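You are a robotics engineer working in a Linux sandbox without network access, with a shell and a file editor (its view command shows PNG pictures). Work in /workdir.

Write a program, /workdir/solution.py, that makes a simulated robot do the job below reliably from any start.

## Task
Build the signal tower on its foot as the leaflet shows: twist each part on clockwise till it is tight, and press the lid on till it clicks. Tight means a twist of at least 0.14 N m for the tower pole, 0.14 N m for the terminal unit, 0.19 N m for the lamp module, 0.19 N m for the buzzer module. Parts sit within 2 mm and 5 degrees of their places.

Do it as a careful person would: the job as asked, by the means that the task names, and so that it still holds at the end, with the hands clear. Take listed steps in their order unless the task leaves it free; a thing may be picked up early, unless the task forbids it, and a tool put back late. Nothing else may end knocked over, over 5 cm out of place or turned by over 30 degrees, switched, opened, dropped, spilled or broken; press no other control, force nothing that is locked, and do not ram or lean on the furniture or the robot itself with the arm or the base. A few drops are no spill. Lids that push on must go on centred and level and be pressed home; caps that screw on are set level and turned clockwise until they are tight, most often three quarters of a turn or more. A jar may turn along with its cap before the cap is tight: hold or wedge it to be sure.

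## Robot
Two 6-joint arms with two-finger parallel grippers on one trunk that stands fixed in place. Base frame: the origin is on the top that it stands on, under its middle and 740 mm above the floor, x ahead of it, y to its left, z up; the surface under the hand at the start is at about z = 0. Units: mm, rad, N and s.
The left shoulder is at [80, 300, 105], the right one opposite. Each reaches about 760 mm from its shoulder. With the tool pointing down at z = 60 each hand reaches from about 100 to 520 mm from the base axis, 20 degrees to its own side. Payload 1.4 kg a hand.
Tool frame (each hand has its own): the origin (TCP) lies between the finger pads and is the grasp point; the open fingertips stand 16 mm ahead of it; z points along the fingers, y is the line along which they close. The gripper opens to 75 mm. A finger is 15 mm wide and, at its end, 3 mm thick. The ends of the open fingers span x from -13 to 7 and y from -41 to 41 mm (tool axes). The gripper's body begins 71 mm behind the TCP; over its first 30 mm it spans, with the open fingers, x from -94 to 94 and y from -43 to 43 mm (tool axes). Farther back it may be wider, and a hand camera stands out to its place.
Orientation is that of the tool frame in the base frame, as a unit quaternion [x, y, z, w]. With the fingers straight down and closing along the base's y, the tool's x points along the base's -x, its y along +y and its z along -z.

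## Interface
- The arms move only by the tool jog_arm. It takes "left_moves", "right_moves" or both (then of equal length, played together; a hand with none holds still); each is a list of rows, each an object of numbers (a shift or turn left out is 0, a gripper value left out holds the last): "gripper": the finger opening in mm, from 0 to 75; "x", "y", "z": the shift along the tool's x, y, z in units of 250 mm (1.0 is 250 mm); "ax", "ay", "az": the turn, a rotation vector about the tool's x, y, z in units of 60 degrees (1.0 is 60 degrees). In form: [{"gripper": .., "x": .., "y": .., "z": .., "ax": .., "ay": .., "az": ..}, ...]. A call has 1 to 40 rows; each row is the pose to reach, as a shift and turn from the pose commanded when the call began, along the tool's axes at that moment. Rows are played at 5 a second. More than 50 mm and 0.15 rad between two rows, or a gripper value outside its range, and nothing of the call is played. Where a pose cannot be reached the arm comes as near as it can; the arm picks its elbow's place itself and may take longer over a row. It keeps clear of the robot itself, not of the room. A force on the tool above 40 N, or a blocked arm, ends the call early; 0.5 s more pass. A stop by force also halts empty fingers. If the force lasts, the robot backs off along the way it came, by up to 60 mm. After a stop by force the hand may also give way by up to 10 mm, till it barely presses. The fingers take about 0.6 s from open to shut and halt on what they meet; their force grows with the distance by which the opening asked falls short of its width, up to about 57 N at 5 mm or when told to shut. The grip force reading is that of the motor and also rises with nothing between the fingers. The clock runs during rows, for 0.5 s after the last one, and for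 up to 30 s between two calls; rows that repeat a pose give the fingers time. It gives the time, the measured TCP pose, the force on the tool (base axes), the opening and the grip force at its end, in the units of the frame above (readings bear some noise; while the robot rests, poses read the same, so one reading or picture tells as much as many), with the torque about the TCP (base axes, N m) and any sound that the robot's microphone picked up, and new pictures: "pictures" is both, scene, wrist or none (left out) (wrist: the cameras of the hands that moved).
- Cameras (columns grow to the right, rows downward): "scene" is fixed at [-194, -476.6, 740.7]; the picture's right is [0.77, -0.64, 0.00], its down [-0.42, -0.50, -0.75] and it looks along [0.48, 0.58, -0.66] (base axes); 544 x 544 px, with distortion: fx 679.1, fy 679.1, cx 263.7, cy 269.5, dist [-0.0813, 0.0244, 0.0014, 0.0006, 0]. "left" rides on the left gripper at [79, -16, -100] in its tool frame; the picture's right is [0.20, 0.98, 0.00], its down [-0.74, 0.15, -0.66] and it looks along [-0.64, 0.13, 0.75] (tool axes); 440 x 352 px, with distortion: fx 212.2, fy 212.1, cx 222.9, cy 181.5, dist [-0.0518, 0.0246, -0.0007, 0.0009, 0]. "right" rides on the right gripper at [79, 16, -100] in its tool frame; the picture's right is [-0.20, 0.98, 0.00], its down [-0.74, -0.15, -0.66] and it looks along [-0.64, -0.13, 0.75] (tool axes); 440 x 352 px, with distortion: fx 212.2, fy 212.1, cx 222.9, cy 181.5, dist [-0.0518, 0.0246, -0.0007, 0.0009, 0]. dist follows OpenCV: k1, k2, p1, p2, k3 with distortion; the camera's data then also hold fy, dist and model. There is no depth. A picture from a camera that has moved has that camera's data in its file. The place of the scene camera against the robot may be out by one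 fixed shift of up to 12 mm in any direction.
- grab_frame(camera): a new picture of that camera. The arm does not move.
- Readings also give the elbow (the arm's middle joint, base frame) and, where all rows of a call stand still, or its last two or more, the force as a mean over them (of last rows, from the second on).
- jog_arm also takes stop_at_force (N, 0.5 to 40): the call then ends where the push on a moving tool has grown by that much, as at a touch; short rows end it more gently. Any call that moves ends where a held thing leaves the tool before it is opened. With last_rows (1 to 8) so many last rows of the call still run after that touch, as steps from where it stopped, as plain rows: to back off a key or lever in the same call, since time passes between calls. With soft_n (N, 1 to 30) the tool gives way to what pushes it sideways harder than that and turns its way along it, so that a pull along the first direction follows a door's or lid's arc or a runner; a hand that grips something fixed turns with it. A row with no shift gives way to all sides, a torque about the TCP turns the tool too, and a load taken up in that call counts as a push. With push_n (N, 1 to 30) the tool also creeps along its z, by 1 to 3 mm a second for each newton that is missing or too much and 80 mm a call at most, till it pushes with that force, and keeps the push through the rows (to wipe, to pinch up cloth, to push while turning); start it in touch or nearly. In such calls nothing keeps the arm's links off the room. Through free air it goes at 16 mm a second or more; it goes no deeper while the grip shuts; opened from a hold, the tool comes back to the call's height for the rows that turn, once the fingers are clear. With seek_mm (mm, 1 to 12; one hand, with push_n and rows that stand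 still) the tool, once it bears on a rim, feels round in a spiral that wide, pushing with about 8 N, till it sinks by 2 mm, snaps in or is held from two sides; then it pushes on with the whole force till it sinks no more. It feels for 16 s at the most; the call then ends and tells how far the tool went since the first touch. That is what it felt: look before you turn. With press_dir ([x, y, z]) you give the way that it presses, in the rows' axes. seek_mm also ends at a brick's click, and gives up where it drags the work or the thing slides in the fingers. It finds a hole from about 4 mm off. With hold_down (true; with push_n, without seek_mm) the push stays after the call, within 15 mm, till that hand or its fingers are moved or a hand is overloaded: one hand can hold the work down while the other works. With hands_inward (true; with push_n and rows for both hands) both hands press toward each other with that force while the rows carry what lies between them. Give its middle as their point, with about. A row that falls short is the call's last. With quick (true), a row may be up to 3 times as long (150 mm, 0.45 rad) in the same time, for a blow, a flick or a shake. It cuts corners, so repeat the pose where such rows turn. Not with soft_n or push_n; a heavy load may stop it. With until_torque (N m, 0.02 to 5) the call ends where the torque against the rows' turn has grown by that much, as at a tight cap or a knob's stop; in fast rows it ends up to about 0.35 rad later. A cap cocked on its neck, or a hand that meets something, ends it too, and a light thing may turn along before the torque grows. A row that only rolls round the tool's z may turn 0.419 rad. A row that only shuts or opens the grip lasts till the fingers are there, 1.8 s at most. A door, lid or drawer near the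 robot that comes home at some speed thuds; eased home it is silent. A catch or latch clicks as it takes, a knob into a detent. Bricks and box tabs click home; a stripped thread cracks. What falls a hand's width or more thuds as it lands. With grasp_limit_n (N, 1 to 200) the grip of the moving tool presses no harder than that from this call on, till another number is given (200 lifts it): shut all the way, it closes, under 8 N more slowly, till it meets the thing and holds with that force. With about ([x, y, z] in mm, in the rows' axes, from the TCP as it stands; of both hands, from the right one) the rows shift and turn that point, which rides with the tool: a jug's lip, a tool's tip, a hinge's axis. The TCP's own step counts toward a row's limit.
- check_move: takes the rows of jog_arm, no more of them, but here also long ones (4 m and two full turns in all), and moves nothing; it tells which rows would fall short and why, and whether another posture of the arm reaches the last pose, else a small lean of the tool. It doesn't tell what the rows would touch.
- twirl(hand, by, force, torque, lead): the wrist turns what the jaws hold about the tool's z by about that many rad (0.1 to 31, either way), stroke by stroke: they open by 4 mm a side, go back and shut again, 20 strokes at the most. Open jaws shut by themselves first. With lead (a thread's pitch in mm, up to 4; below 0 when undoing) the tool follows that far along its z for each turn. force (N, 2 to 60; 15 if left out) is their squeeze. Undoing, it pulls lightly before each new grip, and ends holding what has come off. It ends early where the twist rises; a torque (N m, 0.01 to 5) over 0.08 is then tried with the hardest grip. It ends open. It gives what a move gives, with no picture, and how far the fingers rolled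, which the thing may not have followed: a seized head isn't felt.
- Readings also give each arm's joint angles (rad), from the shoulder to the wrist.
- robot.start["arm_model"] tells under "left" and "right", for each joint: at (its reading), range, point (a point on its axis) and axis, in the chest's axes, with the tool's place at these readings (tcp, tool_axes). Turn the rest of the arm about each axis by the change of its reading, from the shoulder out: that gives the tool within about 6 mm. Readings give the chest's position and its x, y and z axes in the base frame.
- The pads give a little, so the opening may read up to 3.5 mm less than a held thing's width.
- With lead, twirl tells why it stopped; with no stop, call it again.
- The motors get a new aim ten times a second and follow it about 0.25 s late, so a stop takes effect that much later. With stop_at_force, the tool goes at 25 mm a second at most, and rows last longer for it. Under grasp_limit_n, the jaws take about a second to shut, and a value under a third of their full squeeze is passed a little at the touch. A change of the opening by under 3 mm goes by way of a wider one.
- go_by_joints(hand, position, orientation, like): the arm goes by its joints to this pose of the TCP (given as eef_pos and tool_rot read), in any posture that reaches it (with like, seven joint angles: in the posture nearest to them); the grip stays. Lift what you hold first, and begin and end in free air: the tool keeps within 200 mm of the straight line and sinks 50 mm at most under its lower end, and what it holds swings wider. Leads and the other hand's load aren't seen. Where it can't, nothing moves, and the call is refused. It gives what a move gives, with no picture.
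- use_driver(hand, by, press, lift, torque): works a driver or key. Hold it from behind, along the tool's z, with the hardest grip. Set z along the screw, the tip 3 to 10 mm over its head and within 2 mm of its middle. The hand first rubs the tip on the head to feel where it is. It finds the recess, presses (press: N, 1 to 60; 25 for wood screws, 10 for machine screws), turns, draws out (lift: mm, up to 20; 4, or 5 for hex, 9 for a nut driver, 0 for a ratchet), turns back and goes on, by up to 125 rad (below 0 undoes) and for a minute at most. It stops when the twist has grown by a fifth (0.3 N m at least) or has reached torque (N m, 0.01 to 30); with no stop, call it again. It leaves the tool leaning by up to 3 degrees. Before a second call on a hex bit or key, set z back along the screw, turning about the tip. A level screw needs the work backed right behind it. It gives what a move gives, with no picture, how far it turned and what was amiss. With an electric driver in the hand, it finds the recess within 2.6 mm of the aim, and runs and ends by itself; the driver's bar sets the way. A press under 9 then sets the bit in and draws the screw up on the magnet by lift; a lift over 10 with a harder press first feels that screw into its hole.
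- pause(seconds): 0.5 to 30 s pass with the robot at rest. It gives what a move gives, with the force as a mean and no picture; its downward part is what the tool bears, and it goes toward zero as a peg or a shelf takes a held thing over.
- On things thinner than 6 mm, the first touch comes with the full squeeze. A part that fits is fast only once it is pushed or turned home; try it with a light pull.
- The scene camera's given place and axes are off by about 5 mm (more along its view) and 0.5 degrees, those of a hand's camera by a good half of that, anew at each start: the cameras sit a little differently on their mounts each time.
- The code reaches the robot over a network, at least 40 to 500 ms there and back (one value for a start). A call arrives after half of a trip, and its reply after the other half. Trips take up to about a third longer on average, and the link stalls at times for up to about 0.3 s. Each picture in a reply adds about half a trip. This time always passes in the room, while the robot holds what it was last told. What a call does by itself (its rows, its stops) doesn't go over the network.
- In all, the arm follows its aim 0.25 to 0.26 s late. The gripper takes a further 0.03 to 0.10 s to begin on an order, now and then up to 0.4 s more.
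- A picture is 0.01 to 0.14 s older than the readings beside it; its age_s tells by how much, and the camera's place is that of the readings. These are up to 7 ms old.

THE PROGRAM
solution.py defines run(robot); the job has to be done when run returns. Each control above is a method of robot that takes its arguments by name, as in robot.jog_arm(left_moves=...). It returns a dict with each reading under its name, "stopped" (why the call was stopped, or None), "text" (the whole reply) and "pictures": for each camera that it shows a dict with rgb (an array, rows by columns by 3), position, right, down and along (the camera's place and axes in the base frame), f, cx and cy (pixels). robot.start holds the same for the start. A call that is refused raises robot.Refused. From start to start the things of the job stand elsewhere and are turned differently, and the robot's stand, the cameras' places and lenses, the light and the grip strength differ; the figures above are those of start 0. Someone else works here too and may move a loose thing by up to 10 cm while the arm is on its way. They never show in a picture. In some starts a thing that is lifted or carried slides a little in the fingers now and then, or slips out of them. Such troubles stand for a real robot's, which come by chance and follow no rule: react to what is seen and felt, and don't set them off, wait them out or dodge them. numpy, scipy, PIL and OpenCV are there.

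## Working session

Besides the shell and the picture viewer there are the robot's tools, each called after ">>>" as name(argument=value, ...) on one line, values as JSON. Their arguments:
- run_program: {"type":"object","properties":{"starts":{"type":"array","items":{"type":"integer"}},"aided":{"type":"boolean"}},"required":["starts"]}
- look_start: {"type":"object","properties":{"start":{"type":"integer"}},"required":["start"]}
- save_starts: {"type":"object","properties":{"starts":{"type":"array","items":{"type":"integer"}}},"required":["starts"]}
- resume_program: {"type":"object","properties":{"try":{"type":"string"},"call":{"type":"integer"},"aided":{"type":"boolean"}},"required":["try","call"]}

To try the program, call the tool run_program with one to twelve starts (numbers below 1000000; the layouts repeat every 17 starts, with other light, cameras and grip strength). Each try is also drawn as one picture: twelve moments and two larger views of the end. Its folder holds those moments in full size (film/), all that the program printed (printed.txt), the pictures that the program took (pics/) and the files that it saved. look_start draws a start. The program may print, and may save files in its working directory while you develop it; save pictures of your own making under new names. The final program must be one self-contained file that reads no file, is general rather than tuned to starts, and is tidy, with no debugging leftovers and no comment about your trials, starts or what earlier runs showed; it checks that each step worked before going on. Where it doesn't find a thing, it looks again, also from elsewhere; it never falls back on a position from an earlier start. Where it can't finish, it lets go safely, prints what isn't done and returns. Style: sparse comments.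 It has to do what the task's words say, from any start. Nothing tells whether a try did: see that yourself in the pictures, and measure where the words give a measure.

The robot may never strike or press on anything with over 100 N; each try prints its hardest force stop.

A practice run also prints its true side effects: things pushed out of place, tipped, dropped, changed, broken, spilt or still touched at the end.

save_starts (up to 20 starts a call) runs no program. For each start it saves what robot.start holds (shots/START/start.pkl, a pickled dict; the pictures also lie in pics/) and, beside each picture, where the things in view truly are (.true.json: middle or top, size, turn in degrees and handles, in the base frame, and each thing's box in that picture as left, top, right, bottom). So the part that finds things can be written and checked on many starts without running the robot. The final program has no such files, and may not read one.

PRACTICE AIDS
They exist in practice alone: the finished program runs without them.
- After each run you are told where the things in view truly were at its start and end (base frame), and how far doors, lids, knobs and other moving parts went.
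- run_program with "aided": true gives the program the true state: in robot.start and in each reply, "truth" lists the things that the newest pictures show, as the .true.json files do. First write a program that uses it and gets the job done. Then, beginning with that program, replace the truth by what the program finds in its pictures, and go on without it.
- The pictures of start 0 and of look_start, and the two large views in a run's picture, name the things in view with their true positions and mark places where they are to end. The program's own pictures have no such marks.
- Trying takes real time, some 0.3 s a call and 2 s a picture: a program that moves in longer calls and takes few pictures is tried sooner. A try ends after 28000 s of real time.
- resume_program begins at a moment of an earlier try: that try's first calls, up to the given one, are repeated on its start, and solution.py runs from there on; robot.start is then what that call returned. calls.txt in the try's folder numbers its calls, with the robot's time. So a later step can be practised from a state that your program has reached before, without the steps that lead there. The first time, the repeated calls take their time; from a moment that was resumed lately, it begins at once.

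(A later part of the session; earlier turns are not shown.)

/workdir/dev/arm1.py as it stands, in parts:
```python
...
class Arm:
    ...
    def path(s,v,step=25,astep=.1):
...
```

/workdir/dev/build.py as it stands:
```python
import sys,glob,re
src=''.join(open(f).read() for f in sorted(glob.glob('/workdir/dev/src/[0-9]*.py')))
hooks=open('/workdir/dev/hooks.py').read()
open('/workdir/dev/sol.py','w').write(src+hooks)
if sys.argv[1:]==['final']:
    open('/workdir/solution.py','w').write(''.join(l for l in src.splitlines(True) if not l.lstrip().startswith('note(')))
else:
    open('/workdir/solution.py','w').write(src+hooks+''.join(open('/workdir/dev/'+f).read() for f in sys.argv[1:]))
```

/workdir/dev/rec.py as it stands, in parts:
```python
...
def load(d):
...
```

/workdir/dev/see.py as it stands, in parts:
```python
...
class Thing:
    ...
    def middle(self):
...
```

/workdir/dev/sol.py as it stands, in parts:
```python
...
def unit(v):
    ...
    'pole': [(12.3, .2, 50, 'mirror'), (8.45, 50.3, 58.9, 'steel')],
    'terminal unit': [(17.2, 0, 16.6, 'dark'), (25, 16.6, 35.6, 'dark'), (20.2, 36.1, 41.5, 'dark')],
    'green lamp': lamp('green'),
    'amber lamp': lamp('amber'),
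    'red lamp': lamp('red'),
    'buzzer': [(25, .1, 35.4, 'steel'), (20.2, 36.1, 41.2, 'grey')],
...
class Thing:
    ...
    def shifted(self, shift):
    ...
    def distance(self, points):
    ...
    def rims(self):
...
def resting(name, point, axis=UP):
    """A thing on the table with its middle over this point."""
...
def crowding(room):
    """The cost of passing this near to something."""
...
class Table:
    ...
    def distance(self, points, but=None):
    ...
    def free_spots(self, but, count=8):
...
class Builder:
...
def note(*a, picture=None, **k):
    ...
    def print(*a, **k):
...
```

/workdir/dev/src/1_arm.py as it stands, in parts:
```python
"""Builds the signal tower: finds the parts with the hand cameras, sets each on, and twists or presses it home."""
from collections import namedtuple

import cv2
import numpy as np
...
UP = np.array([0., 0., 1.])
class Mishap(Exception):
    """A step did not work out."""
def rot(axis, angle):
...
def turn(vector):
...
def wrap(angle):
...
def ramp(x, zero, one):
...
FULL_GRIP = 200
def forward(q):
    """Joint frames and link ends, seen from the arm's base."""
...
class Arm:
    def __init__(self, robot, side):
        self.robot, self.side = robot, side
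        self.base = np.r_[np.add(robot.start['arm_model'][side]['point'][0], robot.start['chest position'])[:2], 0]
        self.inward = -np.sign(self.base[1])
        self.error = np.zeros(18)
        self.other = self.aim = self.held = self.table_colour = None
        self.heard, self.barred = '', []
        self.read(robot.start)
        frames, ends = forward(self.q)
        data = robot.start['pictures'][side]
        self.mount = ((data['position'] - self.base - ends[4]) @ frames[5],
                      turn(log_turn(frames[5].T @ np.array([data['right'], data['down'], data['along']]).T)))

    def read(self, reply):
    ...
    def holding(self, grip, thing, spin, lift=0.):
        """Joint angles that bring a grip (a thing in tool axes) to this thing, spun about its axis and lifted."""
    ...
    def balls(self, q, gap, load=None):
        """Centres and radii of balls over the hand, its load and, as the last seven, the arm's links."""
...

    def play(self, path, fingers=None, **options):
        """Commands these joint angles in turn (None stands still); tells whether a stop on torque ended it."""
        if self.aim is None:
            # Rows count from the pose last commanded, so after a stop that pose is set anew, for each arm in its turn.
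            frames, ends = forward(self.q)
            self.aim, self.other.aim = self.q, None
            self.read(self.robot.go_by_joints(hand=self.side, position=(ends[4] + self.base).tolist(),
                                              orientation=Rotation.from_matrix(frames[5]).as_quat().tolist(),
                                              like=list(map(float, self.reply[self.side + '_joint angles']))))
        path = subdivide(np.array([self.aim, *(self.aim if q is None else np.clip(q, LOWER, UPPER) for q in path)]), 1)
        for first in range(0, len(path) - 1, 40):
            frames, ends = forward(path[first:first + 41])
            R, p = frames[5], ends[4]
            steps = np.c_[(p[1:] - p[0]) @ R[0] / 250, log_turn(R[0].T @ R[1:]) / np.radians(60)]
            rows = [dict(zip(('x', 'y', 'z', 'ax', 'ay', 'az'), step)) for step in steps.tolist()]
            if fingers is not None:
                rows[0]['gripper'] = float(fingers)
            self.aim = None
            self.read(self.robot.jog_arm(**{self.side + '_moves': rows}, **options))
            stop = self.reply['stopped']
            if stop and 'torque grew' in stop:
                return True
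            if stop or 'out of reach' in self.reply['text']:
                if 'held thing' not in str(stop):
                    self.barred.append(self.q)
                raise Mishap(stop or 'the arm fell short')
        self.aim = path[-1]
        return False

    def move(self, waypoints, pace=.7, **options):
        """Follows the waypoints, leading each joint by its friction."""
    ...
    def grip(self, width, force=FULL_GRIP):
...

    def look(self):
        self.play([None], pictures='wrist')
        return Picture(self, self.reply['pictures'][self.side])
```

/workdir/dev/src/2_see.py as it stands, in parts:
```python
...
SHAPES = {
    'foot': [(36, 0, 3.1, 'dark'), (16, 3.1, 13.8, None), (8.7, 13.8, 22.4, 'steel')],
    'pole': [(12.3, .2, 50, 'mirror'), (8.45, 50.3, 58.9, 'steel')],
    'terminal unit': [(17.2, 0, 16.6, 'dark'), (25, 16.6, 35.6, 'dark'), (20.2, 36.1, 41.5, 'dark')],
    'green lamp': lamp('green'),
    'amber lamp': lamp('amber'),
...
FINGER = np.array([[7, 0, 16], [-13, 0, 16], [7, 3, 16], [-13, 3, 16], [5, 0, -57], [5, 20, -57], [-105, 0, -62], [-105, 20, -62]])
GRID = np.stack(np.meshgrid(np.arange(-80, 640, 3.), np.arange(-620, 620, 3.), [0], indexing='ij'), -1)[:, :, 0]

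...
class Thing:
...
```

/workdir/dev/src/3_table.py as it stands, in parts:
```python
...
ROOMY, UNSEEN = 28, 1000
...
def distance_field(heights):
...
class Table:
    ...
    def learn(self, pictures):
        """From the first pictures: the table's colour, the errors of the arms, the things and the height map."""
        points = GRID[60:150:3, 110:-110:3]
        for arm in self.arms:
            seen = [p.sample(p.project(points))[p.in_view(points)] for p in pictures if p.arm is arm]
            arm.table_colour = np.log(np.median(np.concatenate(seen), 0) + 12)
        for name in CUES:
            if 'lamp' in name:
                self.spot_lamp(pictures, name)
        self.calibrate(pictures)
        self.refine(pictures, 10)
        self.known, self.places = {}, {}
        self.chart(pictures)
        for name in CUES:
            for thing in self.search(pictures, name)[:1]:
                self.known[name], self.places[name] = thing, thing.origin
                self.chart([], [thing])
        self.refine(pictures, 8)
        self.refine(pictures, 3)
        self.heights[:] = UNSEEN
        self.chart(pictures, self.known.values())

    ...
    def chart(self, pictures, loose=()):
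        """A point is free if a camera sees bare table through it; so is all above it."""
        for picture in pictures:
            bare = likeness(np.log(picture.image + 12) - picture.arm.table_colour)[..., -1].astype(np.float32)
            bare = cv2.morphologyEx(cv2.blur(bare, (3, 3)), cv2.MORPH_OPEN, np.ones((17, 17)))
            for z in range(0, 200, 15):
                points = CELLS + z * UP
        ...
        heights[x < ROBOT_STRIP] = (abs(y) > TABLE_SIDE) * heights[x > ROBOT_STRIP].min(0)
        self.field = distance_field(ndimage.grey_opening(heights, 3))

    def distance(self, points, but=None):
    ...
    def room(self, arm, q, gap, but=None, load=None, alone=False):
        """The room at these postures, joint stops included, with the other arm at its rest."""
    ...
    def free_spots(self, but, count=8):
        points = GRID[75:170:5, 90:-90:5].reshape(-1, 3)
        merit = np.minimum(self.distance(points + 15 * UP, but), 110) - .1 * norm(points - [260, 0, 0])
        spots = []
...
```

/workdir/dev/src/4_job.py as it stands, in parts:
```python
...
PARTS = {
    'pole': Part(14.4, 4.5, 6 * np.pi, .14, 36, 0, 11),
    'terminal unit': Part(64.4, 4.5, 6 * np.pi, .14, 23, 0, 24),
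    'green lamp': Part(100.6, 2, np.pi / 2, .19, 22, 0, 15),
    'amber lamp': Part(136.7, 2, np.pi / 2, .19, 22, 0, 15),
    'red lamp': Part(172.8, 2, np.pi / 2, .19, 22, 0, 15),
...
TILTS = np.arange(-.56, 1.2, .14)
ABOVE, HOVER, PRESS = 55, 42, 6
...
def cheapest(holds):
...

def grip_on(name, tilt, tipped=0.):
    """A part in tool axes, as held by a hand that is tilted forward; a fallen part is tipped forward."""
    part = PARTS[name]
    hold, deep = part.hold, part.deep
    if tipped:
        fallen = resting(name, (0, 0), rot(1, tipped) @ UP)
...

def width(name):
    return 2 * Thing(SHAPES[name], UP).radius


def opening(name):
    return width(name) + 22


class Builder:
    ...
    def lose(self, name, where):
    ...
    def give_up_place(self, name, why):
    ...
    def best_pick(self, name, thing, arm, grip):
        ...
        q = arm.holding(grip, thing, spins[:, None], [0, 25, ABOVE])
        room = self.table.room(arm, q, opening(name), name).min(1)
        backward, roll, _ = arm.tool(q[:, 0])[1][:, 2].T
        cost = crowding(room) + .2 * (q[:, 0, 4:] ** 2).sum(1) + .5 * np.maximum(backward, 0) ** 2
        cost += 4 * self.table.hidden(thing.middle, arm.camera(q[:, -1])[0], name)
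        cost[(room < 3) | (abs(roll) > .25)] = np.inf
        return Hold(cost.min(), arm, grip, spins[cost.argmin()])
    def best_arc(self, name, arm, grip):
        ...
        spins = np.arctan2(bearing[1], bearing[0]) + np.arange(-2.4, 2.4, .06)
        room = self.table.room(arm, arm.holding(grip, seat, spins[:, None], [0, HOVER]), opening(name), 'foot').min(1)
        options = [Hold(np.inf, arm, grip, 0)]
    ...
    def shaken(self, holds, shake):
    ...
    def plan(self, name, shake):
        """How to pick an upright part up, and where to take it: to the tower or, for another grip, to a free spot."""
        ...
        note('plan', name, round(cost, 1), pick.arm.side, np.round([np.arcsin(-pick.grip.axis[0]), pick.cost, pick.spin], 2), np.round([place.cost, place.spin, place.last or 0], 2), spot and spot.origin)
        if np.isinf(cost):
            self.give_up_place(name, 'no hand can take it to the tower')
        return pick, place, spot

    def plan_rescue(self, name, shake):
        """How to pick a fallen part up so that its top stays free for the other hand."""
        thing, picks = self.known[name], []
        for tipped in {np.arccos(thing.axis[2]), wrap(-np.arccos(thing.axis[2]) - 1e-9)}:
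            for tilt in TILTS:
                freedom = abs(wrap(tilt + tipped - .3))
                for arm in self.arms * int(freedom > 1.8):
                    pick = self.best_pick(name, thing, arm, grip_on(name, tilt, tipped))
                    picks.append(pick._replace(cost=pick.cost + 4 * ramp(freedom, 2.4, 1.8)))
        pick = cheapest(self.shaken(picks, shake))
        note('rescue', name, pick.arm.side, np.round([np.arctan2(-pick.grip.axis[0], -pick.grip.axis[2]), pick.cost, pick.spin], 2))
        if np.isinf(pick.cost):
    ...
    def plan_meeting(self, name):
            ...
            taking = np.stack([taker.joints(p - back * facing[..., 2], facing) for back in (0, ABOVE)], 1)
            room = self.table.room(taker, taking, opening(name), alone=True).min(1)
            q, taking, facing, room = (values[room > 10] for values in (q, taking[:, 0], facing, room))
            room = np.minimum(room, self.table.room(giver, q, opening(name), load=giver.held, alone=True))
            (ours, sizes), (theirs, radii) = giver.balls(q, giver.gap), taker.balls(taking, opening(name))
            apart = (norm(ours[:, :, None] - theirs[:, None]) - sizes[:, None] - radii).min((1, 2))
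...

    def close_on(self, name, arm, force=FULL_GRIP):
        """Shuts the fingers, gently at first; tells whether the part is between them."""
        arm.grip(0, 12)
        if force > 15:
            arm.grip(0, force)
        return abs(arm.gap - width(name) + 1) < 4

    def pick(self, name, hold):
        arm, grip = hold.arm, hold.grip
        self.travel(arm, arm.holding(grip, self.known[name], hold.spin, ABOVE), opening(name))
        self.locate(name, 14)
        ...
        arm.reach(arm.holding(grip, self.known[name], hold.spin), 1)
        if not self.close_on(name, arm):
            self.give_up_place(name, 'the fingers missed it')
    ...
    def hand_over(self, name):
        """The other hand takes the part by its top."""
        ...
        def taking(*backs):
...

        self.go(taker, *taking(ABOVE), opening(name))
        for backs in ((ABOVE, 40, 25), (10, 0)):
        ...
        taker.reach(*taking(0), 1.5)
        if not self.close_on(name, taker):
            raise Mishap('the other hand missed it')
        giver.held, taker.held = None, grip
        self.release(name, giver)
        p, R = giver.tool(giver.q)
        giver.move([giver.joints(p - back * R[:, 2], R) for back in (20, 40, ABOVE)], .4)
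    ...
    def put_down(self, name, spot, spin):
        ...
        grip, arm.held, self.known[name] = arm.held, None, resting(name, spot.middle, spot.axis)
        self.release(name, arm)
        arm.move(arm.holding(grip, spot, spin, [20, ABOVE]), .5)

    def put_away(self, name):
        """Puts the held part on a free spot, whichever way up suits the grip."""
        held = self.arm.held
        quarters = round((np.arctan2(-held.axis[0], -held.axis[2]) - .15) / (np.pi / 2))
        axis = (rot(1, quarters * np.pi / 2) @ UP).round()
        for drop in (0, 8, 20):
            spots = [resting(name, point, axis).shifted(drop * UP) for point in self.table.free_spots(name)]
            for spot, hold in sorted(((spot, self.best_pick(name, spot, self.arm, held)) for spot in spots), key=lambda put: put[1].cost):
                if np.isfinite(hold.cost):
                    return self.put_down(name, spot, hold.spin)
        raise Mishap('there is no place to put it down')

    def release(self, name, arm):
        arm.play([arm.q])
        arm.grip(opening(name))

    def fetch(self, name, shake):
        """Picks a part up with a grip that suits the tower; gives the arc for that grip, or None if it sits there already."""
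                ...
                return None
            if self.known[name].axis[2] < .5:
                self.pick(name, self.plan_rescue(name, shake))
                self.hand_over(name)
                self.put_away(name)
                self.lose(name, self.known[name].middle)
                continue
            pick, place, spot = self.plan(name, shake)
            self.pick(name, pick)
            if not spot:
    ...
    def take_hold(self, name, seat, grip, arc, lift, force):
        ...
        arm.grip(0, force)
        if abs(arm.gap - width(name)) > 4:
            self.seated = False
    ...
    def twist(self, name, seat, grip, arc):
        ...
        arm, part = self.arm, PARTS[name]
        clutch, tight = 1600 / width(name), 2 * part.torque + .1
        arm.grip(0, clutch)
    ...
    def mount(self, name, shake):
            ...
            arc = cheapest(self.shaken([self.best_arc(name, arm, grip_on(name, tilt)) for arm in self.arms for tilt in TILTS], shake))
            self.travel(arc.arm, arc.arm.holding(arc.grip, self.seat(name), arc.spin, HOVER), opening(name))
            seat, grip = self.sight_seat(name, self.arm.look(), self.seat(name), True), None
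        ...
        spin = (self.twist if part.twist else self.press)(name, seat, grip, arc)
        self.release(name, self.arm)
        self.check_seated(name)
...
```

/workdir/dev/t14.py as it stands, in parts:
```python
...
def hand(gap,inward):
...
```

```bash
cd /workdir; cp -r dev/src dev/src_v1; python3 - <<'EOF'
def sub(p,*pairs):
    s=open(p).read()
    for a,b in pairs:
        assert s.count(a)==1,(p,a,s.count(a))
        s=s.replace(a,b)
    open(p,'w').write(s)
sub('dev/src/1_arm.py',
("from collections import namedtuple\n","from collections import namedtuple\nfrom contextlib import suppress\n"),
("""        if self.aim is None:
            # Rows count from the pose last commanded, so after a stop that pose is set anew, for each arm in its turn.
            frames, ends = forward(self.q)
            self.aim, self.other.aim = self.q, None
            self.read(self.robot.go_by_joints(hand=self.side, position=(ends[4] + self.base).tolist(),
                                              orientation=Rotation.from_matrix(frames[5]).as_quat().tolist(),
                                              like=list(map(float, self.reply[self.side + '_joint angles']))))
""","""        if self.aim is None:
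            self.set_aim()
"""),
("""    def play(self, path, fingers=None, **options):
""","""    def set_aim(self):
        \"\"\"Rows count from the pose last commanded, which is not known at the start or after a stop of either arm.\"\"\"
        frames, ends = forward(self.q)
        self.aim = self.q
        with suppress(self.robot.Refused):
            self.read(self.robot.go_by_joints(hand=self.side, position=(ends[4] + self.base).tolist(),
                                              orientation=Rotation.from_matrix(frames[5]).as_quat().tolist(),
                                              like=list(map(float, self.reply[self.side + '_joint angles']))))

    def play(self, path, fingers=None, **options):
"""),
("""            stop = self.reply['stopped']
            if stop and 'torque grew' in stop:
                return True
""","""            stop = self.reply['stopped']
            if stop:
                self.other.aim = None
            if stop and 'torque grew' in stop:
                return True
"""))
sub('dev/src/2_see.py',("np.arange(-620, 620, 3.)","np.arange(-722, 722, 3.)"))
sub('dev/src/3_table.py',
("GRID[60:150:3, 110:-110:3]","GRID[60:150:3, 144:-144:3]"),
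("GRID[75:170:5, 90:-90:5]","GRID[75:170:5, 124:-124:5]"),
("""        self.field = distance_field(ndimage.grey_opening(heights, 3))
""","""        heights = ndimage.grey_opening(heights, 3)
        heights[:, [0, -1]] = heights[-1] = UNSEEN
        self.field = distance_field(heights)
"""))
sub('dev/src/4_job.py',
('''def grip_on(name, tilt, tipped=0.):
    """A part in tool axes, as held by a hand that is tilted forward; a fallen part is tipped forward."""
    part = PARTS[name]
    hold, deep = part.hold, part.deep
''','''def grip_on(name, tilt, tipped=0., deep=0):
    """A part in tool axes, as held by a hand that is tilted forward; a fallen part is tipped forward."""
    part = PARTS[name]
    hold, deep = part.hold, max(deep, part.deep)
'''),
('''def width(name):
    return 2 * Thing(SHAPES[name], UP).radius


def opening(name):
    return width(name) + 22
''','''def grip_by_ends(name, side, deep):
    axis = np.array([0, side, 0])
    return Thing(SHAPES[name], [-3, 0, deep] - axis * SHAPES[name][-1][2] / 2, axis)


def by_ends(grip):
    return abs(grip.axis[1]) > .7


def top_freedom(grip):
    """From 0 to 1: how well the other hand gets at the top of a part that is held like this."""
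    return 0 if by_ends(grip) else ramp(abs(wrap(np.arctan2(-grip.axis[0], -grip.axis[2]) - .3)), 1.8, 2.4)


def width(grip):
    return grip.height if by_ends(grip) else 2 * grip.radius


def opening(grip):
    return min(width(grip) + 22, 75)
'''),
("room = self.table.room(arm, q, opening(name), name).min(1)","room = self.table.room(arm, q, opening(grip), name).min(1)"),
("[0, HOVER]), opening(name), 'foot')","[0, HOVER]), opening(grip), 'foot')"),
("""        if np.isinf(cost):
            self.give_up_place(name, 'no hand can take it to the tower')
        return pick, place, spot
""","""        return (pick, place, spot) if np.isfinite(cost) else None
"""),
('''        """How to pick a fallen part up so that its top stays free for the other hand."""
        thing, picks = self.known[name], []
        for tipped in {np.arccos(thing.axis[2]), wrap(-np.arccos(thing.axis[2]) - 1e-9)}:
            for tilt in TILTS:
                freedom = abs(wrap(tilt + tipped - .3))
                for arm in self.arms * int(freedom > 1.8):
                    pick = self.best_pick(name, thing, arm, grip_on(name, tilt, tipped))
                    picks.append(pick._replace(cost=pick.cost + 4 * ramp(freedom, 2.4, 1.8)))
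        pick = cheapest(self.shaken(picks, shake))
''','''        """How to pick up a part that has fallen or is hemmed in, if possible so that its top stays free."""
        thing, picks = self.known[name], []
        tipped = np.arccos(thing.axis[2])
        for deep in (0, 10):
            grips = [grip_on(name, tilt, side * tipped, deep) for side in (1, -1) for tilt in TILTS]
            grips += [grip_by_ends(name, side, deep) for side in (1, -1) if abs(thing.axis[2]) < .5]
            for pick in (self.best_pick(name, thing, arm, grip) for arm in self.arms for grip in grips):
                freedom = top_freedom(pick.grip)
                picks.append(pick._replace(cost=pick.cost + .3 * deep + (4 * (1 - freedom) if freedom else 12)))
        pick = cheapest(self.shaken(picks, shake))
'''),
("room = self.table.room(taker, taking, opening(name), alone=True).min(1)","room = self.table.room(taker, taking, opening(grip), alone=True).min(1)"),
("self.table.room(giver, q, opening(name), load","self.table.room(giver, q, opening(grip), load"),
("taker.balls(taking, opening(name))","taker.balls(taking, opening(grip))"),
('''    def close_on(self, name, arm, force=FULL_GRIP):
        """Shuts the fingers, gently at first; tells whether the part is between them."""
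        arm.grip(0, 12)
        if force > 15:
            arm.grip(0, force)
        return abs(arm.gap - width(name) + 1) < 4
''','''    def close_on(self, arm, grip):
        """Shuts the fingers, gently at first; tells whether the part is between them."""
        arm.grip(0, 12)
        arm.grip(0)
        return abs(arm.gap - width(grip) + 1) < 4
'''),
("hold.spin, ABOVE), opening(name))","hold.spin, ABOVE), opening(grip))"),
("if not self.close_on(name, arm):","if not self.close_on(arm, grip):"),
("*taking(ABOVE), opening(name))","*taking(ABOVE), opening(grip))"),
("""        if not self.close_on(name, taker):
            raise Mishap('the other hand missed it')
        giver.held, taker.held = None, grip
        self.release(name, giver)
""","""        if not self.close_on(taker, grip):
            raise Mishap('the other hand missed it')
        giver.held, taker.held = None, grip
        self.release(giver, opening(grip))
"""),
("""        self.release(name, arm)
        arm.move(arm.holding(grip, spot, spin, [20, ABOVE]), .5)
""","""        self.release(arm, opening(grip))
        arm.move(arm.holding(grip, spot, spin, [20, ABOVE]), .5)
"""),
('''        """Puts the held part on a free spot, whichever way up suits the grip."""
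        held = self.arm.held
        quarters = round((np.arctan2(-held.axis[0], -held.axis[2]) - .15) / (np.pi / 2))
        axis = (rot(1, quarters * np.pi / 2) @ UP).round()
''','''        """Puts the held part on a free spot, whichever way up suits the grip; how it rests there is to be seen anew."""
        held = self.arm.held
        quarters = round((np.arctan2(-held.axis[0], -held.axis[2]) - .15) / (np.pi / 2))
        axis = (held.axis if by_ends(held) else rot(1, quarters * np.pi / 2) @ UP).round()
'''),
("""                    return self.put_down(name, spot, hold.spin)
""","""                    self.put_down(name, spot, hold.spin)
                    return self.lose(name, spot.middle)
"""),
("""    def release(self, name, arm):
        arm.play([arm.q])
        arm.grip(opening(name))
""","""    def release(self, arm, gap):
        arm.play([arm.q])
        arm.grip(gap)
"""),
("""            if self.known[name].axis[2] < .5:
                self.pick(name, self.plan_rescue(name, shake))
                self.hand_over(name)
                self.put_away(name)
                self.lose(name, self.known[name].middle)
                continue
            pick, place, spot = self.plan(name, shake)
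""","""            plan = self.known[name].axis[2] > .5 and self.plan(name, shake)
            if not plan:
                pick = self.plan_rescue(name, shake)
                self.pick(name, pick)
                if top_freedom(pick.grip):
                    self.hand_over(name)
                self.put_away(name)
                continue
            pick, place, spot = plan
"""),
("""        self.release(name, arm)
        y = arm.tool""","""        self.release(arm, opening(grip))
        y = arm.tool"""),
("if abs(arm.gap - width(name)) > 4:","if abs(arm.gap - width(grip)) > 4:"),
("1600 / width(name)","1600 / width(grip)"),
("arc.spin, HOVER), opening(name))","arc.spin, HOVER), opening(arc.grip))"),
("self.release(name, self.arm)","self.release(self.arm, opening(grip))"),
("""                    self.release(name, arm)
""","""                    self.release(arm, min(max(arm.gap + 22, width(grip_on(name, 0))), 75))
"""))
EOF
grep -n "opening(name)\|width(name)" dev/src/*.py dev/c?.py; cat dev/o1.py; cat dev/d5.py | head -50
```

```text
dev/c4.py:11:        arm.play(list(path[k:k + 3]) or [None], min(75, width(name) + 6)); arm.play([None] * 10); arm.grip(0)
import sys,glob,time,pickle; sys.path.insert(0,'/workdir/dev')
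import sol; from sol import *; from rec import load
class Fake:
    class Refused(Exception): pass
def offline(d,n=16):
    L=load(d); f=Fake(); f.start=L[0][2]; b=Builder(f); pics=[]
    for i,(c,k,r) in enumerate(L):
        for a in b.arms:
            if i and a.side in r.get('pictures',{}) and len(pics)<n: a.read(r); pics.append(Picture(a,r['pictures'][a.side]))
    b.table.learn(pics); b.known=b.table.known
    for a in b.arms: a.q=a.posture(*REST)
    return b,pics
def mapimg(b):
    im=cv2.applyColorMap(np.clip(ndimage.grey_opening(b.table.heights,3)*1.2,0,255).astype(np.uint8),cv2.COLORMAP_BONE); im=cv2.resize(im,None,fx=2,fy=2,interpolation=0)
    for n,t in b.known.items(): c=((t.origin-GRID[0,0])/3).astype(int); cv2.circle(im,(int(c[1]),int(c[0])),int(t.radius/3),(0,0,255))
    return im[::-1,::-1].copy()
if __name__=='__main__':
    for d in sorted(glob.glob('/workdir/runs/'+sys.argv[1])):
        t0=time.time(); print(d); b,pics=offline(d,14); print(time.time()-t0)
        cv2.imwrite('/tmp/map%s.png'%d[-2:],mapimg(b))
        for name in PARTS:
            if name not in b.known: print('MISSING',name); continue
            try: pick,place,spot=b.plan(name,0)
            except Mishap as m: print(name,m)
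            b.known[name]=0
            b.known.pop(name); tower,z=b.known['foot'],PARTS[name].seat
            b.known['foot']=Thing(tower.shape[:-1]+[(r,low+z,high+z,look) for r,low,high,look in SHAPES[name]],tower.origin)
        print(time.time()-t0)
from d2 import *
sol.note=lambda *a,**k: a[0]=='identify' and print('   ',*a[2:])
ims=[];lab=[]
for i,c in enumerate(cases()):
    if sys.argv[1:] and sys.argv[1] not in c["name"]: continue
    T,pics=setup(c); name=c['name']; tc=truth_in(c,pics); t0=time.time()
    first=T.search(pics[:2],name,True)[:1]
    print(i,name,c['tilt'],tc.round(),'first',first and (first[0].middle-tc).round())
    poses=[p for p in T.search(pics,name,True) if norm(p.middle-(first[0].middle if first else tc))<40][:14]
    b=T.identify(pics,name,poses); t1=time.time()-t0
    for p in pics[2:] if b and b.axis[2]**2<.9 else []:
        u=np.clip(p.project(b.middle).round().astype(int),50,[390,300])
        ims.append(cv2.resize(draw(p,[b],3,(u[1]-50,u[1]+50,u[0]-50,u[0]+50)),(150,150),interpolation=3)); lab.append(f"{i} {t1:.0f}s")
mont(ims,8,'/workdir/dev/v.png',1,lab)
```

```bash
cd /workdir; cat > dev/ed.py <<'EOF'
def sub(p,*pairs):
    p='/workdir/dev/src/'+p; s=open(p).read()
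    for a,b in pairs:
        assert s.count(a)==1,(p,a,s.count(a))
        s=s.replace(a,b)
    open(p,'w').write(s)
EOF
cd dev; python3 - <<'EOF'
from ed import sub
import re
sub('1_arm.py',
("self.heard, self.barred = '', []","self.heard, self.barred, self.opened = '', [], 75"),
("""                rows[0]['gripper'] = float(fingers)
""","""                rows[0]['gripper'] = float(fingers)
                self.opened = fingers or self.opened
"""),
("""    def look(self):
""","""    def release(self):
        self.play([self.q])
        self.grip(self.opened)

    def look(self):
"""))
sub('4_job.py',
("self.release(giver, opening(grip))","giver.release()"),
("""        self.release(arm, opening(grip))
        arm.move(""","""        arm.release()
        arm.move("""),
("""        self.release(arm, opening(grip))
        y =""","""        arm.release()
        y ="""),
("self.release(self.arm, opening(grip))","self.arm.release()"),
("self.release(arm, min(max(arm.gap + 22, width(grip_on(name, 0))), 75))","arm.release()"),
("""    def release(self, arm, gap):
        arm.play([arm.q])
        arm.grip(gap)

""",""))
s=open('src/4_job.py').read()
a=s.index('    def put_away'); b=s.index('    def fetch')
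s=s[:a]+'''    def put_away(self, name):
        """Puts the held part on a free spot, upright if the grip allows; how it rests there is to be seen anew."""
        for drop in (0, 8, 20):
            spots = [resting(name, point, axis).shifted(drop * UP)
                     for point in self.table.free_spots(name) for axis in np.r_[np.eye(3), -np.eye(3)]]
            puts = [self.best_pick(name, spot, self.arm, self.arm.held) for spot in spots]
            i = np.argmin([put.cost + 5 * (spot.axis[2] < 1) + 3 * (spot.axis[2] == 0) for spot, put in zip(spots, puts)])
            note('put away', name, drop, spots[i].middle, spots[i].axis, round(puts[i].cost, 1))
            if np.isfinite(puts[i].cost):
                self.put_down(name, spots[i], puts[i].spin)
                return self.lose(name, spots[i].middle)
        raise Mishap('there is no place to put it down')

'''+s[b:]
open('src/4_job.py','w').write(s)
EOF
sed -i 's/width(name) + 6/width(arm.held) + 6/' c4.py; cd ..; python3 dev/build.py; python3 dev/e1.py '044_start64' '044_start65' '044_start69' '044_start70' '043_start62' '043_start56'; rm -f dev/v.png; sed -i 's/(620-y)/(722-y)/' dev/hm.py; python3 dev/hm.py 044_start64 044_start70 043_start62 043_start56
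```

```text
044_start64 0.45/0.00 0.18/0.05 0.37/0.00 0.55/0.26 0.58/0.35 0.36/0.08 0.45/0.14 0.27/0.15
044_start65 0.38/0.00 0.21/0.05 0.36/0.02!190 0.52/0.27 0.60/0.35 0.26/0.09 0.41/0.13 0.29/0.19
044_start69 0.44/0.00 0.37/0.06 0.33/0.01 0.51/0.25 0.54/0.35 0.29/0.11 0.34/0.13 0.30/0.13
044_start70 0.41/0.00 0.32/0.06 0.30/0.00 0.50/0.23 0.53/0.35 0.28/0.08 0.42/0.16 0.26/0.14
043_start62 0.42/0.00 0.30/0.05!198 0.34/0.01 0.49/0.17 0.56/0.24 0.33/0.16 0.34/0.10 0.29/0.12
043_start56 0.40/0.00 0.25/0.07 0.36/0.00 0.47/0.18 0.51/0.27 0.26/0.16 0.36/0.11 0.35/0.16
```

View /workdir/dev/v.png

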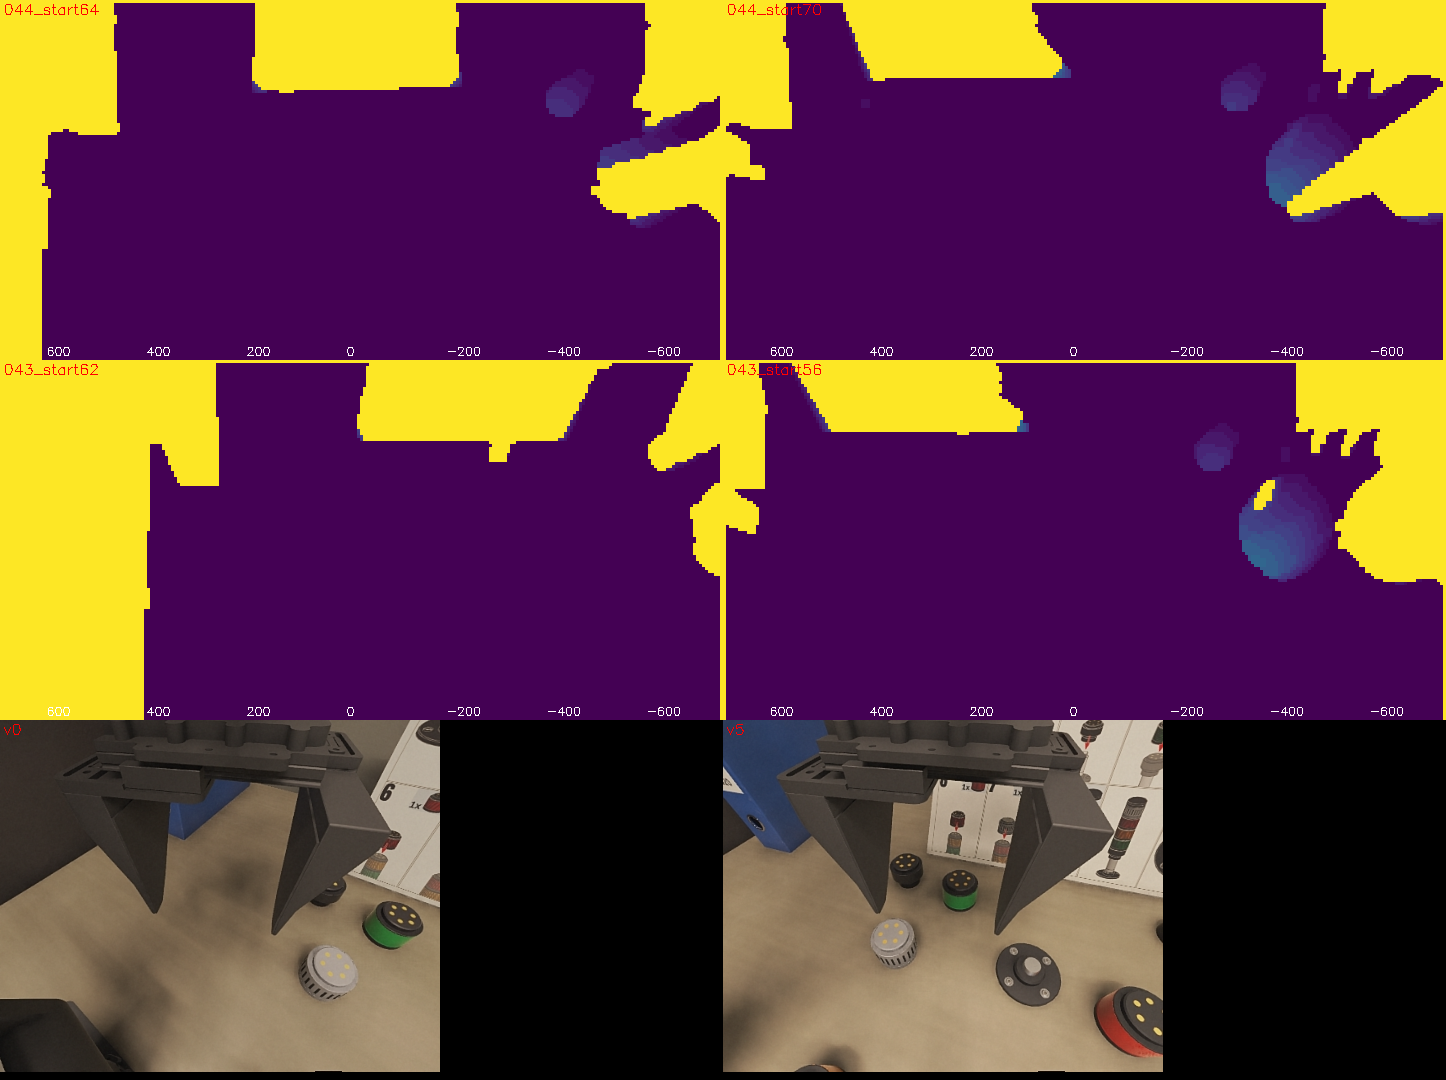

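```bash
cd /workdir; cat > dev/r1.py <<'EOF'
import sys,pickle,time; sys.path.insert(0,'/workdir/dev')
import sol; from sol import *
sol.note=lambda *a,**k: None
def get(run,upto):
    b,pics=pickle.load(open(f'/tmp/sv_{run}.pkl','rb'))
    for name in list(PARTS)[:list(PARTS).index(upto)]:
        b.known.pop(name); tower,z=b.known['foot'],PARTS[name].seat
        b.known['foot']=Thing(tower.shape[:-1]+[(r,low+z,high+z,look) for r,low,high,look in SHAPES[name]],tower.origin)
    return b
def attempt(b,name,thing):
    b.known[name]=thing
    try:
        h=b.plan_rescue(name,0); return f"{h.arm.side[0]} cost {h.cost:.1f} {'ends' if by_ends(h.grip) else 'free' if top_freedom(h.grip) else 'any'} spin {h.spin:.2f} ang {np.arctan2(-h.grip.axis[0],-h.grip.axis[2]):.2f}"
    except Mishap: return None
if __name__=='__main__':
  for run,name,p,ax in [('044_start64','terminal unit',(268,123),(.5,.8,.37)),('044_start65','terminal unit',(472,151),(0,0,1)),('044_start65','terminal unit',(472,151),(0,0,-1)),('044_start69','pole',(486,356),(.8,-.6,0)),('044_start70','red lamp',(151,666),(0,0,1))]:
    b=get(run,name); t0=time.time(); print(run,name,attempt(b,name,resting(name,np.array(p),unit(np.array(ax,float)))),round(time.time()-t0,1))
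  rng=np.random.default_rng(0)
  for run in ('044_start64','044_start69'):
    for name in ('pole','amber lamp'):
        out=[]
        for k in range(30):
            b=get(run,name); b.known.pop(name)
            a=rng.uniform(0,2*np.pi); d=np.array([np.cos(a),np.sin(a),0]); th=resting(name,b.known['foot'].origin+rng.normal(0,80,3),np.cross(UP,d))
            def gap(t): return b.table.distance(np.concatenate(t.rims())*[1,1,0]+[0,0,12]).min()
            if gap(th)<5: continue
            while gap(th)>4 and th.middle[0]>-40: th=th.shifted(3*d)
            if th.middle[0]<=-40: continue
            r=attempt(b,name,th); out.append((r.split()[3] if r else 'X')+str(th.middle[:2].round().astype(int).tolist())*(not r))
        print(run,name,' '.join(out))
EOF
python3 dev/r1.py
```

```text
044_start64 terminal unit r cost 14.1 free spin 0.10 ang 2.18 0.5
044_start65 terminal unit l cost 19.8 any spin 0.00 ang 0.98 0.5
044_start65 terminal unit None 0.5
044_start69 pole None 0.4
044_start70 red lamp l cost 12.1 any spin 1.47 ang 0.84 0.5
044_start64 pole free X[47, -66] free ends X[440, -23] ends any X[431, 75] ends free free ends ends X[328, 42] free X[264, 37] ends free ends X[301, 50]
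044_start64 amber lamp X[428, 11] X[90, 203] ends ends free X[52, -200] free free X[324, 7] ends free free ends
044_start69 pole ends X[592, -574] ends X[299, -113] ends X[25, -71] X[362, -134] free ends ends free ends free X[272, -573] free
044_start69 amber lamp X[443, -9] ends free X[422, -625] ends X[445, -13] ends free ends ends X[453, -113] X[340, -80] ends ends any ends X[450, -91] free X[344, -83]
```

```bash
cd /workdir/dev; python3 - <<'EOF'
from ed import sub
sub('4_job.py',
("cost = crowding(room) + .2 * (q[:, 0, 4:] ** 2).sum(1) + .5 * np.maximum(backward, 0) ** 2","cost = crowding(room) + .2 * (q[:, 0, 4:] ** 2).sum(1) + .5 * np.maximum(backward, 0) ** 2 + 20 * ramp(abs(roll), .2, .6)"),
("cost[(room < 3) | (abs(roll) > .25)] = np.inf","cost[(room < 2) | (abs(roll) > .6)] = np.inf"))
EOF
cat c4.py > c5.py; cat >> c5.py <<'EOF'
_rescue = Builder.plan_rescue
def _r(b, name, shake):
    thing = b.known[name]
    if abs(thing.axis[2]) < .5 and name not in b.__dict__.setdefault('_ends', []):
        b._ends.append(name)
        pick = cheapest([b.best_pick(name, thing, arm, grip_by_ends(name, side, deep)) for arm in b.arms for side in (1, -1) for deep in (b._rng.choice([0, 10]),)])
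        note('forced ends', pick.cost, pick.grip.middle)
        if np.isfinite(pick.cost): return pick
    return _rescue(b, name, shake)
Builder.plan_rescue = _r
_insist = Builder.insist
Builder.insist = lambda b, name, step, attempts=6: _insist(b, name, step, attempts)
SEARCH_POINTS = SEARCH_POINTS[1:3] + SEARCH_POINTS[6:8]
EOF
cd ..; python3 dev/build.py; python3 dev/r1.py; python3 dev/build.py c5.py
```

```text
044_start64 terminal unit r cost 14.1 free spin 0.10 ang 2.18 0.5
044_start65 terminal unit l cost 19.8 any spin 0.00 ang 0.98 0.6
044_start65 terminal unit None 0.5
044_start69 pole None 0.4
044_start70 red lamp l cost 12.1 any spin 1.47 ang 0.84 0.4
044_start64 pole free X[47, -66] free free X[440, -23] ends any X[431, 75] ends free free ends ends free free X[264, 37] free free ends X[301, 50]
044_start64 amber lamp X[428, 11] X[90, 203] ends ends free X[52, -200] free free X[324, 7] ends free free ends
044_start69 pole ends X[592, -574] ends X[299, -113] ends ends ends free ends ends free free free X[272, -573] free
044_start69 amber lamp X[443, -9] ends free X[422, -625] ends any ends free ends ends X[453, -113] X[340, -80] ends ends any ends X[450, -91] free X[344, -83]
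```

>>> run_program(starts=[64,65,69,70,71,72], aided=true)

```text
start 64: the program ran to its end; ended at 2034 s after 922 calls; force stops 0; side effects: none; picture: runs/045_start64/film.png
truly, at the start (base frame, mm): tower pole middle [256.0, -258.0, 30.0], turned 128.0 degrees; terminal unit middle [393.0, 217.0, 21.0], turned 178.0 degrees; lamp module middle [381.0, 127.0, 21.0], turned 115.0 degrees; lamp module middle [127.0, 171.0, 21.0], turned 93.0 degrees; lamp module middle [278.0, -73.0, 21.0], turned 179.0 degrees; buzzer module middle [276.0, 176.0, 21.0], turned -126.0 degrees; tower lid middle [405.0, -157.0, 8.0], turned 73.0 degrees; small maze ring middle [456.0, -411.0, 9.0], turned -30.0 degrees; ring binder middle [530.0, 520.0, 159.0], turned -90.0 degrees; clear cover middle [295.0, -530.0, 22.0], turned -70.0 degrees; cover rest middle [295.0, -530.0, 6.0], turned -90.0 degrees; brass nut middle [445.0, -550.0, 8.0], turned -90.0 degrees; leaflet middle [564.0, 7.0, 133.0], turned -88.0 degrees
truly, at the end (base frame, mm): tower pole middle [300.0, 20.0, 44.0], turned -50.0 degrees; terminal unit middle [300.0, 20.0, 85.0], turned -27.0 degrees; lamp module middle [300.0, 20.0, 122.0], turned 105.0 degrees; lamp module middle [300.0, 20.0, 158.0], turned -54.0 degrees; lamp module middle [300.0, 20.0, 194.0], turned -26.0 degrees; buzzer module middle [300.0, 20.0, 230.0], turned 152.0 degrees; tower lid middle [300.0, 20.0, 254.0], turned 144.0 degrees; clear cover middle [295.0, -530.0, 22.0], turned -70.0 degrees; cover rest middle [295.0, -530.0, 6.0], turned -90.0 degrees; small maze ring middle [456.0, -411.0, 9.0], turned -30.0 degrees; brass nut middle [445.0, -550.0, 8.0], turned -90.0 degrees; ring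 binder middle [530.0, 520.0, 159.0], turned -90.0 degrees
pole: FORCED DROP
terminal unit: FORCED DROP
terminal unit: no hand can reach it
terminal unit: it is nowhere to be seen
terminal unit: no hand can reach it
terminal unit: the other hand missed it
amber lamp: FORCED DROP
red lamp: FORCED DROP
buzzer: it has been moved
lid: it has been moved
lid: it has been moved
lid: it has been moved
The tower is built.

start 65: the program ran to its end; ended at 908 s after 313 calls; force stops 0; side effects: none; picture: runs/045_start65/film.png
truly, at the start (base frame, mm): tower pole middle [363.0, -127.0, 30.0], turned -150.0 degrees; terminal unit middle [390.0, 366.0, 21.0], turned -40.0 degrees; lamp module middle [228.0, -30.0, 21.0], turned 115.0 degrees; lamp module middle [154.0, 209.0, 21.0], turned -171.0 degrees; buzzer module middle [366.0, 186.0, 21.0], turned 161.0 degrees; tower lid middle [370.0, -10.0, 8.0], turned 137.0 degrees; small maze ring middle [456.0, -361.0, 9.0], turned -30.0 degrees; clear cover middle [295.0, -480.0, 22.0], turned -70.0 degrees; brass nut middle [445.0, -500.0, 8.0], turned -90.0 degrees; cover rest middle [295.0, -480.0, 6.0], turned -90.0 degrees; leaflet middle [581.0, 68.0, 133.0], turned -91.0 degrees; ring binder middle [530.0, 570.0, 159.0], turned -90.0 degrees
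truly, at the end (base frame, mm): tower pole middle [300.0, 70.0, 44.0], turned -2.0 degrees; terminal unit middle [459.0, 178.0, 21.0], turned -131.0 degrees; lamp module middle [228.0, -30.0, 21.0], turned 115.0 degrees; lamp module middle [154.0, 209.0, 21.0], turned -171.0 degrees; lamp module middle [287.0, -205.0, 21.0], turned -155.0 degrees; buzzer module middle [366.0, 186.0, 21.0], turned 161.0 degrees; tower lid middle [370.0, -10.0, 8.0], turned 137.0 degrees; clear cover middle [295.0, -480.0, 22.0], turned -70.0 degrees; cover rest middle [295.0, -480.0, 6.0], turned -90.0 degrees; small maze ring middle [456.0, -361.0, 9.0], turned -30.0 degrees; brass nut middle [445.0, -500.0, 8.0], turned -90.0 degrees; ring binder middle [530.0, 570.0, 159.0], turned -90.0 degrees
pole: FORCED DROP
terminal unit: FORCED DROP
terminal unit: it is not where it was
terminal unit: it is not where it was
terminal unit: it is not where it was
terminal unit: it is nowhere to be seen
terminal unit: it is not where it was
Not done: terminal unit, green lamp, amber lamp, red lamp, buzzer, lid

start 69: the program ran to its end; ended at 2028 s after 828 calls; force stops 0; side effects: none; picture: runs/045_start69/film.png
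truly, at the start (base frame, mm): tower pole middle [295.0, 113.0, 30.0], turned 90.0 degrees; terminal unit middle [399.0, 113.0, 21.0], turned -137.0 degrees; lamp module middle [381.0, -103.0, 21.0], turned 7.0 degrees; lamp module middle [307.0, 273.0, 21.0], turned -107.0 degrees; lamp module middle [176.0, -68.0, 21.0], turned 80.0 degrees; buzzer module middle [296.0, 17.0, 21.0], turned -41.0 degrees; tower lid middle [278.0, -200.0, 8.0], turned 53.0 degrees; ring binder middle [530.0, 420.0, 159.0], turned -90.0 degrees; leaflet middle [569.0, -128.0, 133.0], turned -86.0 degrees; small maze ring middle [456.0, -511.0, 9.0], turned -30.0 degrees; clear cover middle [295.0, -630.0, 22.0], turned -70.0 degrees
truly, at the end (base frame, mm): tower pole middle [300.0, -80.0, 44.0], turned 88.0 degrees; terminal unit middle [300.0, -80.0, 85.0], turned -60.0 degrees; lamp module middle [300.0, -80.0, 122.0], turned 164.0 degrees; lamp module middle [300.0, -80.0, 158.0], turned -167.0 degrees; lamp module middle [300.0, -80.0, 194.0], turned -34.0 degrees; buzzer module middle [300.0, -80.0, 230.0], turned 110.0 degrees; tower lid middle [300.0, -80.0, 254.0], turned 54.0 degrees; clear cover middle [295.0, -630.0, 22.0], turned -70.0 degrees; cover rest middle [295.0, -630.0, 6.0], turned -90.0 degrees; small maze ring middle [456.0, -511.0, 9.0], turned -30.0 degrees; ring binder middle [530.0, 420.0, 159.0], turned -90.0 degrees; brass nut middle [445.0, -650.0, 8.0], turned -90.0 degrees; leaflet middle [569.0, -128.0, 133.0], turned -86.0 degrees
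pole: FORCED DROP
green lamp: FORCED DROP
red lamp: FORCED DROP
buzzer: the fingers missed it
buzzer: FORCED DROP
buzzer: it has been moved
buzzer: stopped in row 4 (left hand): the held thing left the tool; the commanded pose is now the measured one
The tower is built.

start 70: the program ran to its end; ended at 1308 s after 623 calls; force stops 0; side effects: none; picture: runs/045_start70/film.png
truly, at the start (base frame, mm): tower pole middle [363.0, -34.0, 30.0], turned 38.0 degrees; terminal unit middle [386.0, 69.0, 21.0], turned -154.0 degrees; lamp module middle [386.0, -150.0, 21.0], turned 62.0 degrees; lamp module middle [399.0, 399.0, 21.0], turned 96.0 degrees; lamp module middle [197.0, 101.0, 21.0], turned 58.0 degrees; buzzer module middle [322.0, 296.0, 21.0], turned -48.0 degrees; tower lid middle [245.0, 14.0, 8.0], turned -13.0 degrees; small maze ring middle [456.0, -311.0, 9.0], turned -30.0 degrees; leaflet middle [573.0, 220.0, 133.0], turned -89.0 degrees; brass nut middle [445.0, -450.0, 8.0], turned -90.0 degrees; clear cover middle [295.0, -430.0, 22.0], turned -70.0 degrees; cover rest middle [295.0, -430.0, 6.0], turned -90.0 degrees; ring binder middle [530.0, 620.0, 159.0], turned -90.0 degrees; leaflet middle [591.0, -680.0, 133.0], turned -90.0 degrees
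truly, at the end (base frame, mm): lamp module middle [300.0, 120.0, 122.0], turned 101.0 degrees; lamp module middle [300.0, 120.0, 158.0], turned 12.0 degrees; lamp module middle [300.0, 120.0, 194.0], turned -180.0 degrees; buzzer module middle [300.0, 120.0, 230.0], turned 37.0 degrees; tower lid middle [300.0, 120.0, 254.0], turned 6.0 degrees; clear cover middle [295.0, -430.0, 22.0], turned -70.0 degrees; cover rest middle [295.0, -430.0, 6.0], turned -90.0 degrees; brass nut middle [445.0, -450.0, 8.0], turned -90.0 degrees; small maze ring middle [456.0, -311.0, 9.0], turned -30.0 degrees; leaflet middle [573.0, 220.0, 133.0], turned -89.0 degrees; ring binder middle [530.0, 620.0, 159.0], turned -90.0 degrees
pole: FORCED DROP
green lamp: FORCED DROP
red lamp: FORCED DROP
buzzer: FORCED DROP
The tower is built.

start 71: the program ran to its end; ended at 519 s after 182 calls; force stops 0; side effects: none; picture: runs/045_start71/film.png
truly, at the start (base frame, mm): tower pole middle [191.0, -192.0, 30.0], turned 122.0 degrees; terminal unit middle [184.0, 54.0, 21.0], turned 99.0 degrees; lamp module middle [255.0, -115.0, 21.0], turned 100.0 degrees; lamp module middle [295.0, 291.0, 21.0], turned 135.0 degrees; lamp module middle [120.0, -72.0, 21.0], turned -46.0 degrees; buzzer module middle [372.0, 84.0, 21.0], turned -136.0 degrees; tower lid middle [256.0, 144.0, 8.0], turned -108.0 degrees; small maze ring middle [456.0, -411.0, 9.0], turned -30.0 degrees; ring binder middle [530.0, 520.0, 159.0], turned -90.0 degrees; clear cover middle [295.0, -530.0, 22.0], turned -70.0 degrees; cover rest middle [295.0, -530.0, 6.0], turned -90.0 degrees; brass nut middle [445.0, -550.0, 8.0], turned -90.0 degrees; leaflet middle [537.0, -30.0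, 133.0], turned -95.0 degrees
truly, at the end (base frame, mm): tower pole middle [207.0, -206.0, 13.0], turned 154.0 degrees; terminal unit middle [184.0, 54.0, 21.0], turned 99.0 degrees; lamp module middle [270.0, -201.0, 21.0], turned 97.0 degrees; lamp module middle [295.0, 291.0, 21.0], turned 135.0 degrees; lamp module middle [120.0, -72.0, 21.0], turned -46.0 degrees; buzzer module middle [372.0, 84.0, 21.0], turned -136.0 degrees; tower lid middle [256.0, 144.0, 8.0], turned -108.0 degrees; clear cover middle [295.0, -530.0, 22.0], turned -70.0 degrees; cover rest middle [295.0, -530.0, 6.0], turned -90.0 degrees; small maze ring middle [456.0, -411.0, 9.0], turned -30.0 degrees; brass nut middle [445.0, -550.0, 8.0], turned -90.0 degrees; ring binder middle [530.0, 520.0, 159.0], turned -90.0 degrees
pole: FORCED DROP
pole: the fingers missed it
pole: it has been moved
pole: it has been moved
pole: the fingers missed it
pole: it has been moved
Not done: pole, terminal unit, green lamp, amber lamp, red lamp, buzzer, lid

start 72: the program ran to its end; ended at 1364 s after 648 calls; force stops 0; side effects: none; picture: runs/045_start72/film.png
truly, at the start (base frame, mm): tower pole middle [364.0, 139.0, 30.0], turned 175.0 degrees; terminal unit middle [191.0, 201.0, 21.0], turned -37.0 degrees; lamp module middle [254.0, -162.0, 21.0], turned 96.0 degrees; lamp module middle [402.0, 421.0, 21.0], turned -147.0 degrees; lamp module middle [152.0, 42.0, 21.0], turned 82.0 degrees; buzzer module middle [313.0, 279.0, 21.0], turned -17.0 degrees; tower lid middle [319.0, -10.0, 8.0], turned 120.0 degrees; small maze ring middle [456.0, -311.0, 9.0], turned -30.0 degrees; brass nut middle [445.0, -450.0, 8.0], turned -90.0 degrees; clear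 cover middle [295.0, -430.0, 22.0], turned -70.0 degrees; cover rest middle [295.0, -430.0, 6.0], turned -90.0 degrees; leaflet middle [516.0, 113.0, 133.0], turned -87.0 degrees; ring binder middle [530.0, 620.0, 159.0], turned -90.0 degrees; leaflet middle [591.0, -680.0, 133.0], turned -90.0 degrees
truly, at the end (base frame, mm): tower pole middle [300.0, 120.0, 44.0], turned -122.0 degrees; terminal unit middle [300.0, 120.0, 85.0], turned -56.0 degrees; lamp module middle [300.0, 120.0, 122.0], turned 112.0 degrees; lamp module middle [300.0, 120.0, 158.0], turned 148.0 degrees; lamp module middle [300.0, 120.0, 194.0], turned 27.0 degrees; buzzer module middle [300.0, 120.0, 230.0], turned 179.0 degrees; tower lid middle [300.0, 120.0, 254.0], turned -159.0 degrees; clear cover middle [295.0, -430.0, 22.0], turned -70.0 degrees; cover rest middle [295.0, -430.0, 6.0], turned -90.0 degrees; brass nut middle [445.0, -450.0, 8.0], turned -90.0 degrees; small maze ring middle [456.0, -311.0, 9.0], turned -30.0 degrees; leaflet middle [516.0, 113.0, 133.0], turned -87.0 degrees; ring binder middle [530.0, 620.0, 159.0], turned -90.0 degrees
terminal unit: FORCED DROP
green lamp: it is not where it was
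amber lamp: FORCED DROP
buzzer: FORCED DROP
buzzer: stopped in row 25 (left hand): the held thing left the tool; the commanded pose is now the measured one
lid: FORCED DROP
The tower is built.
```

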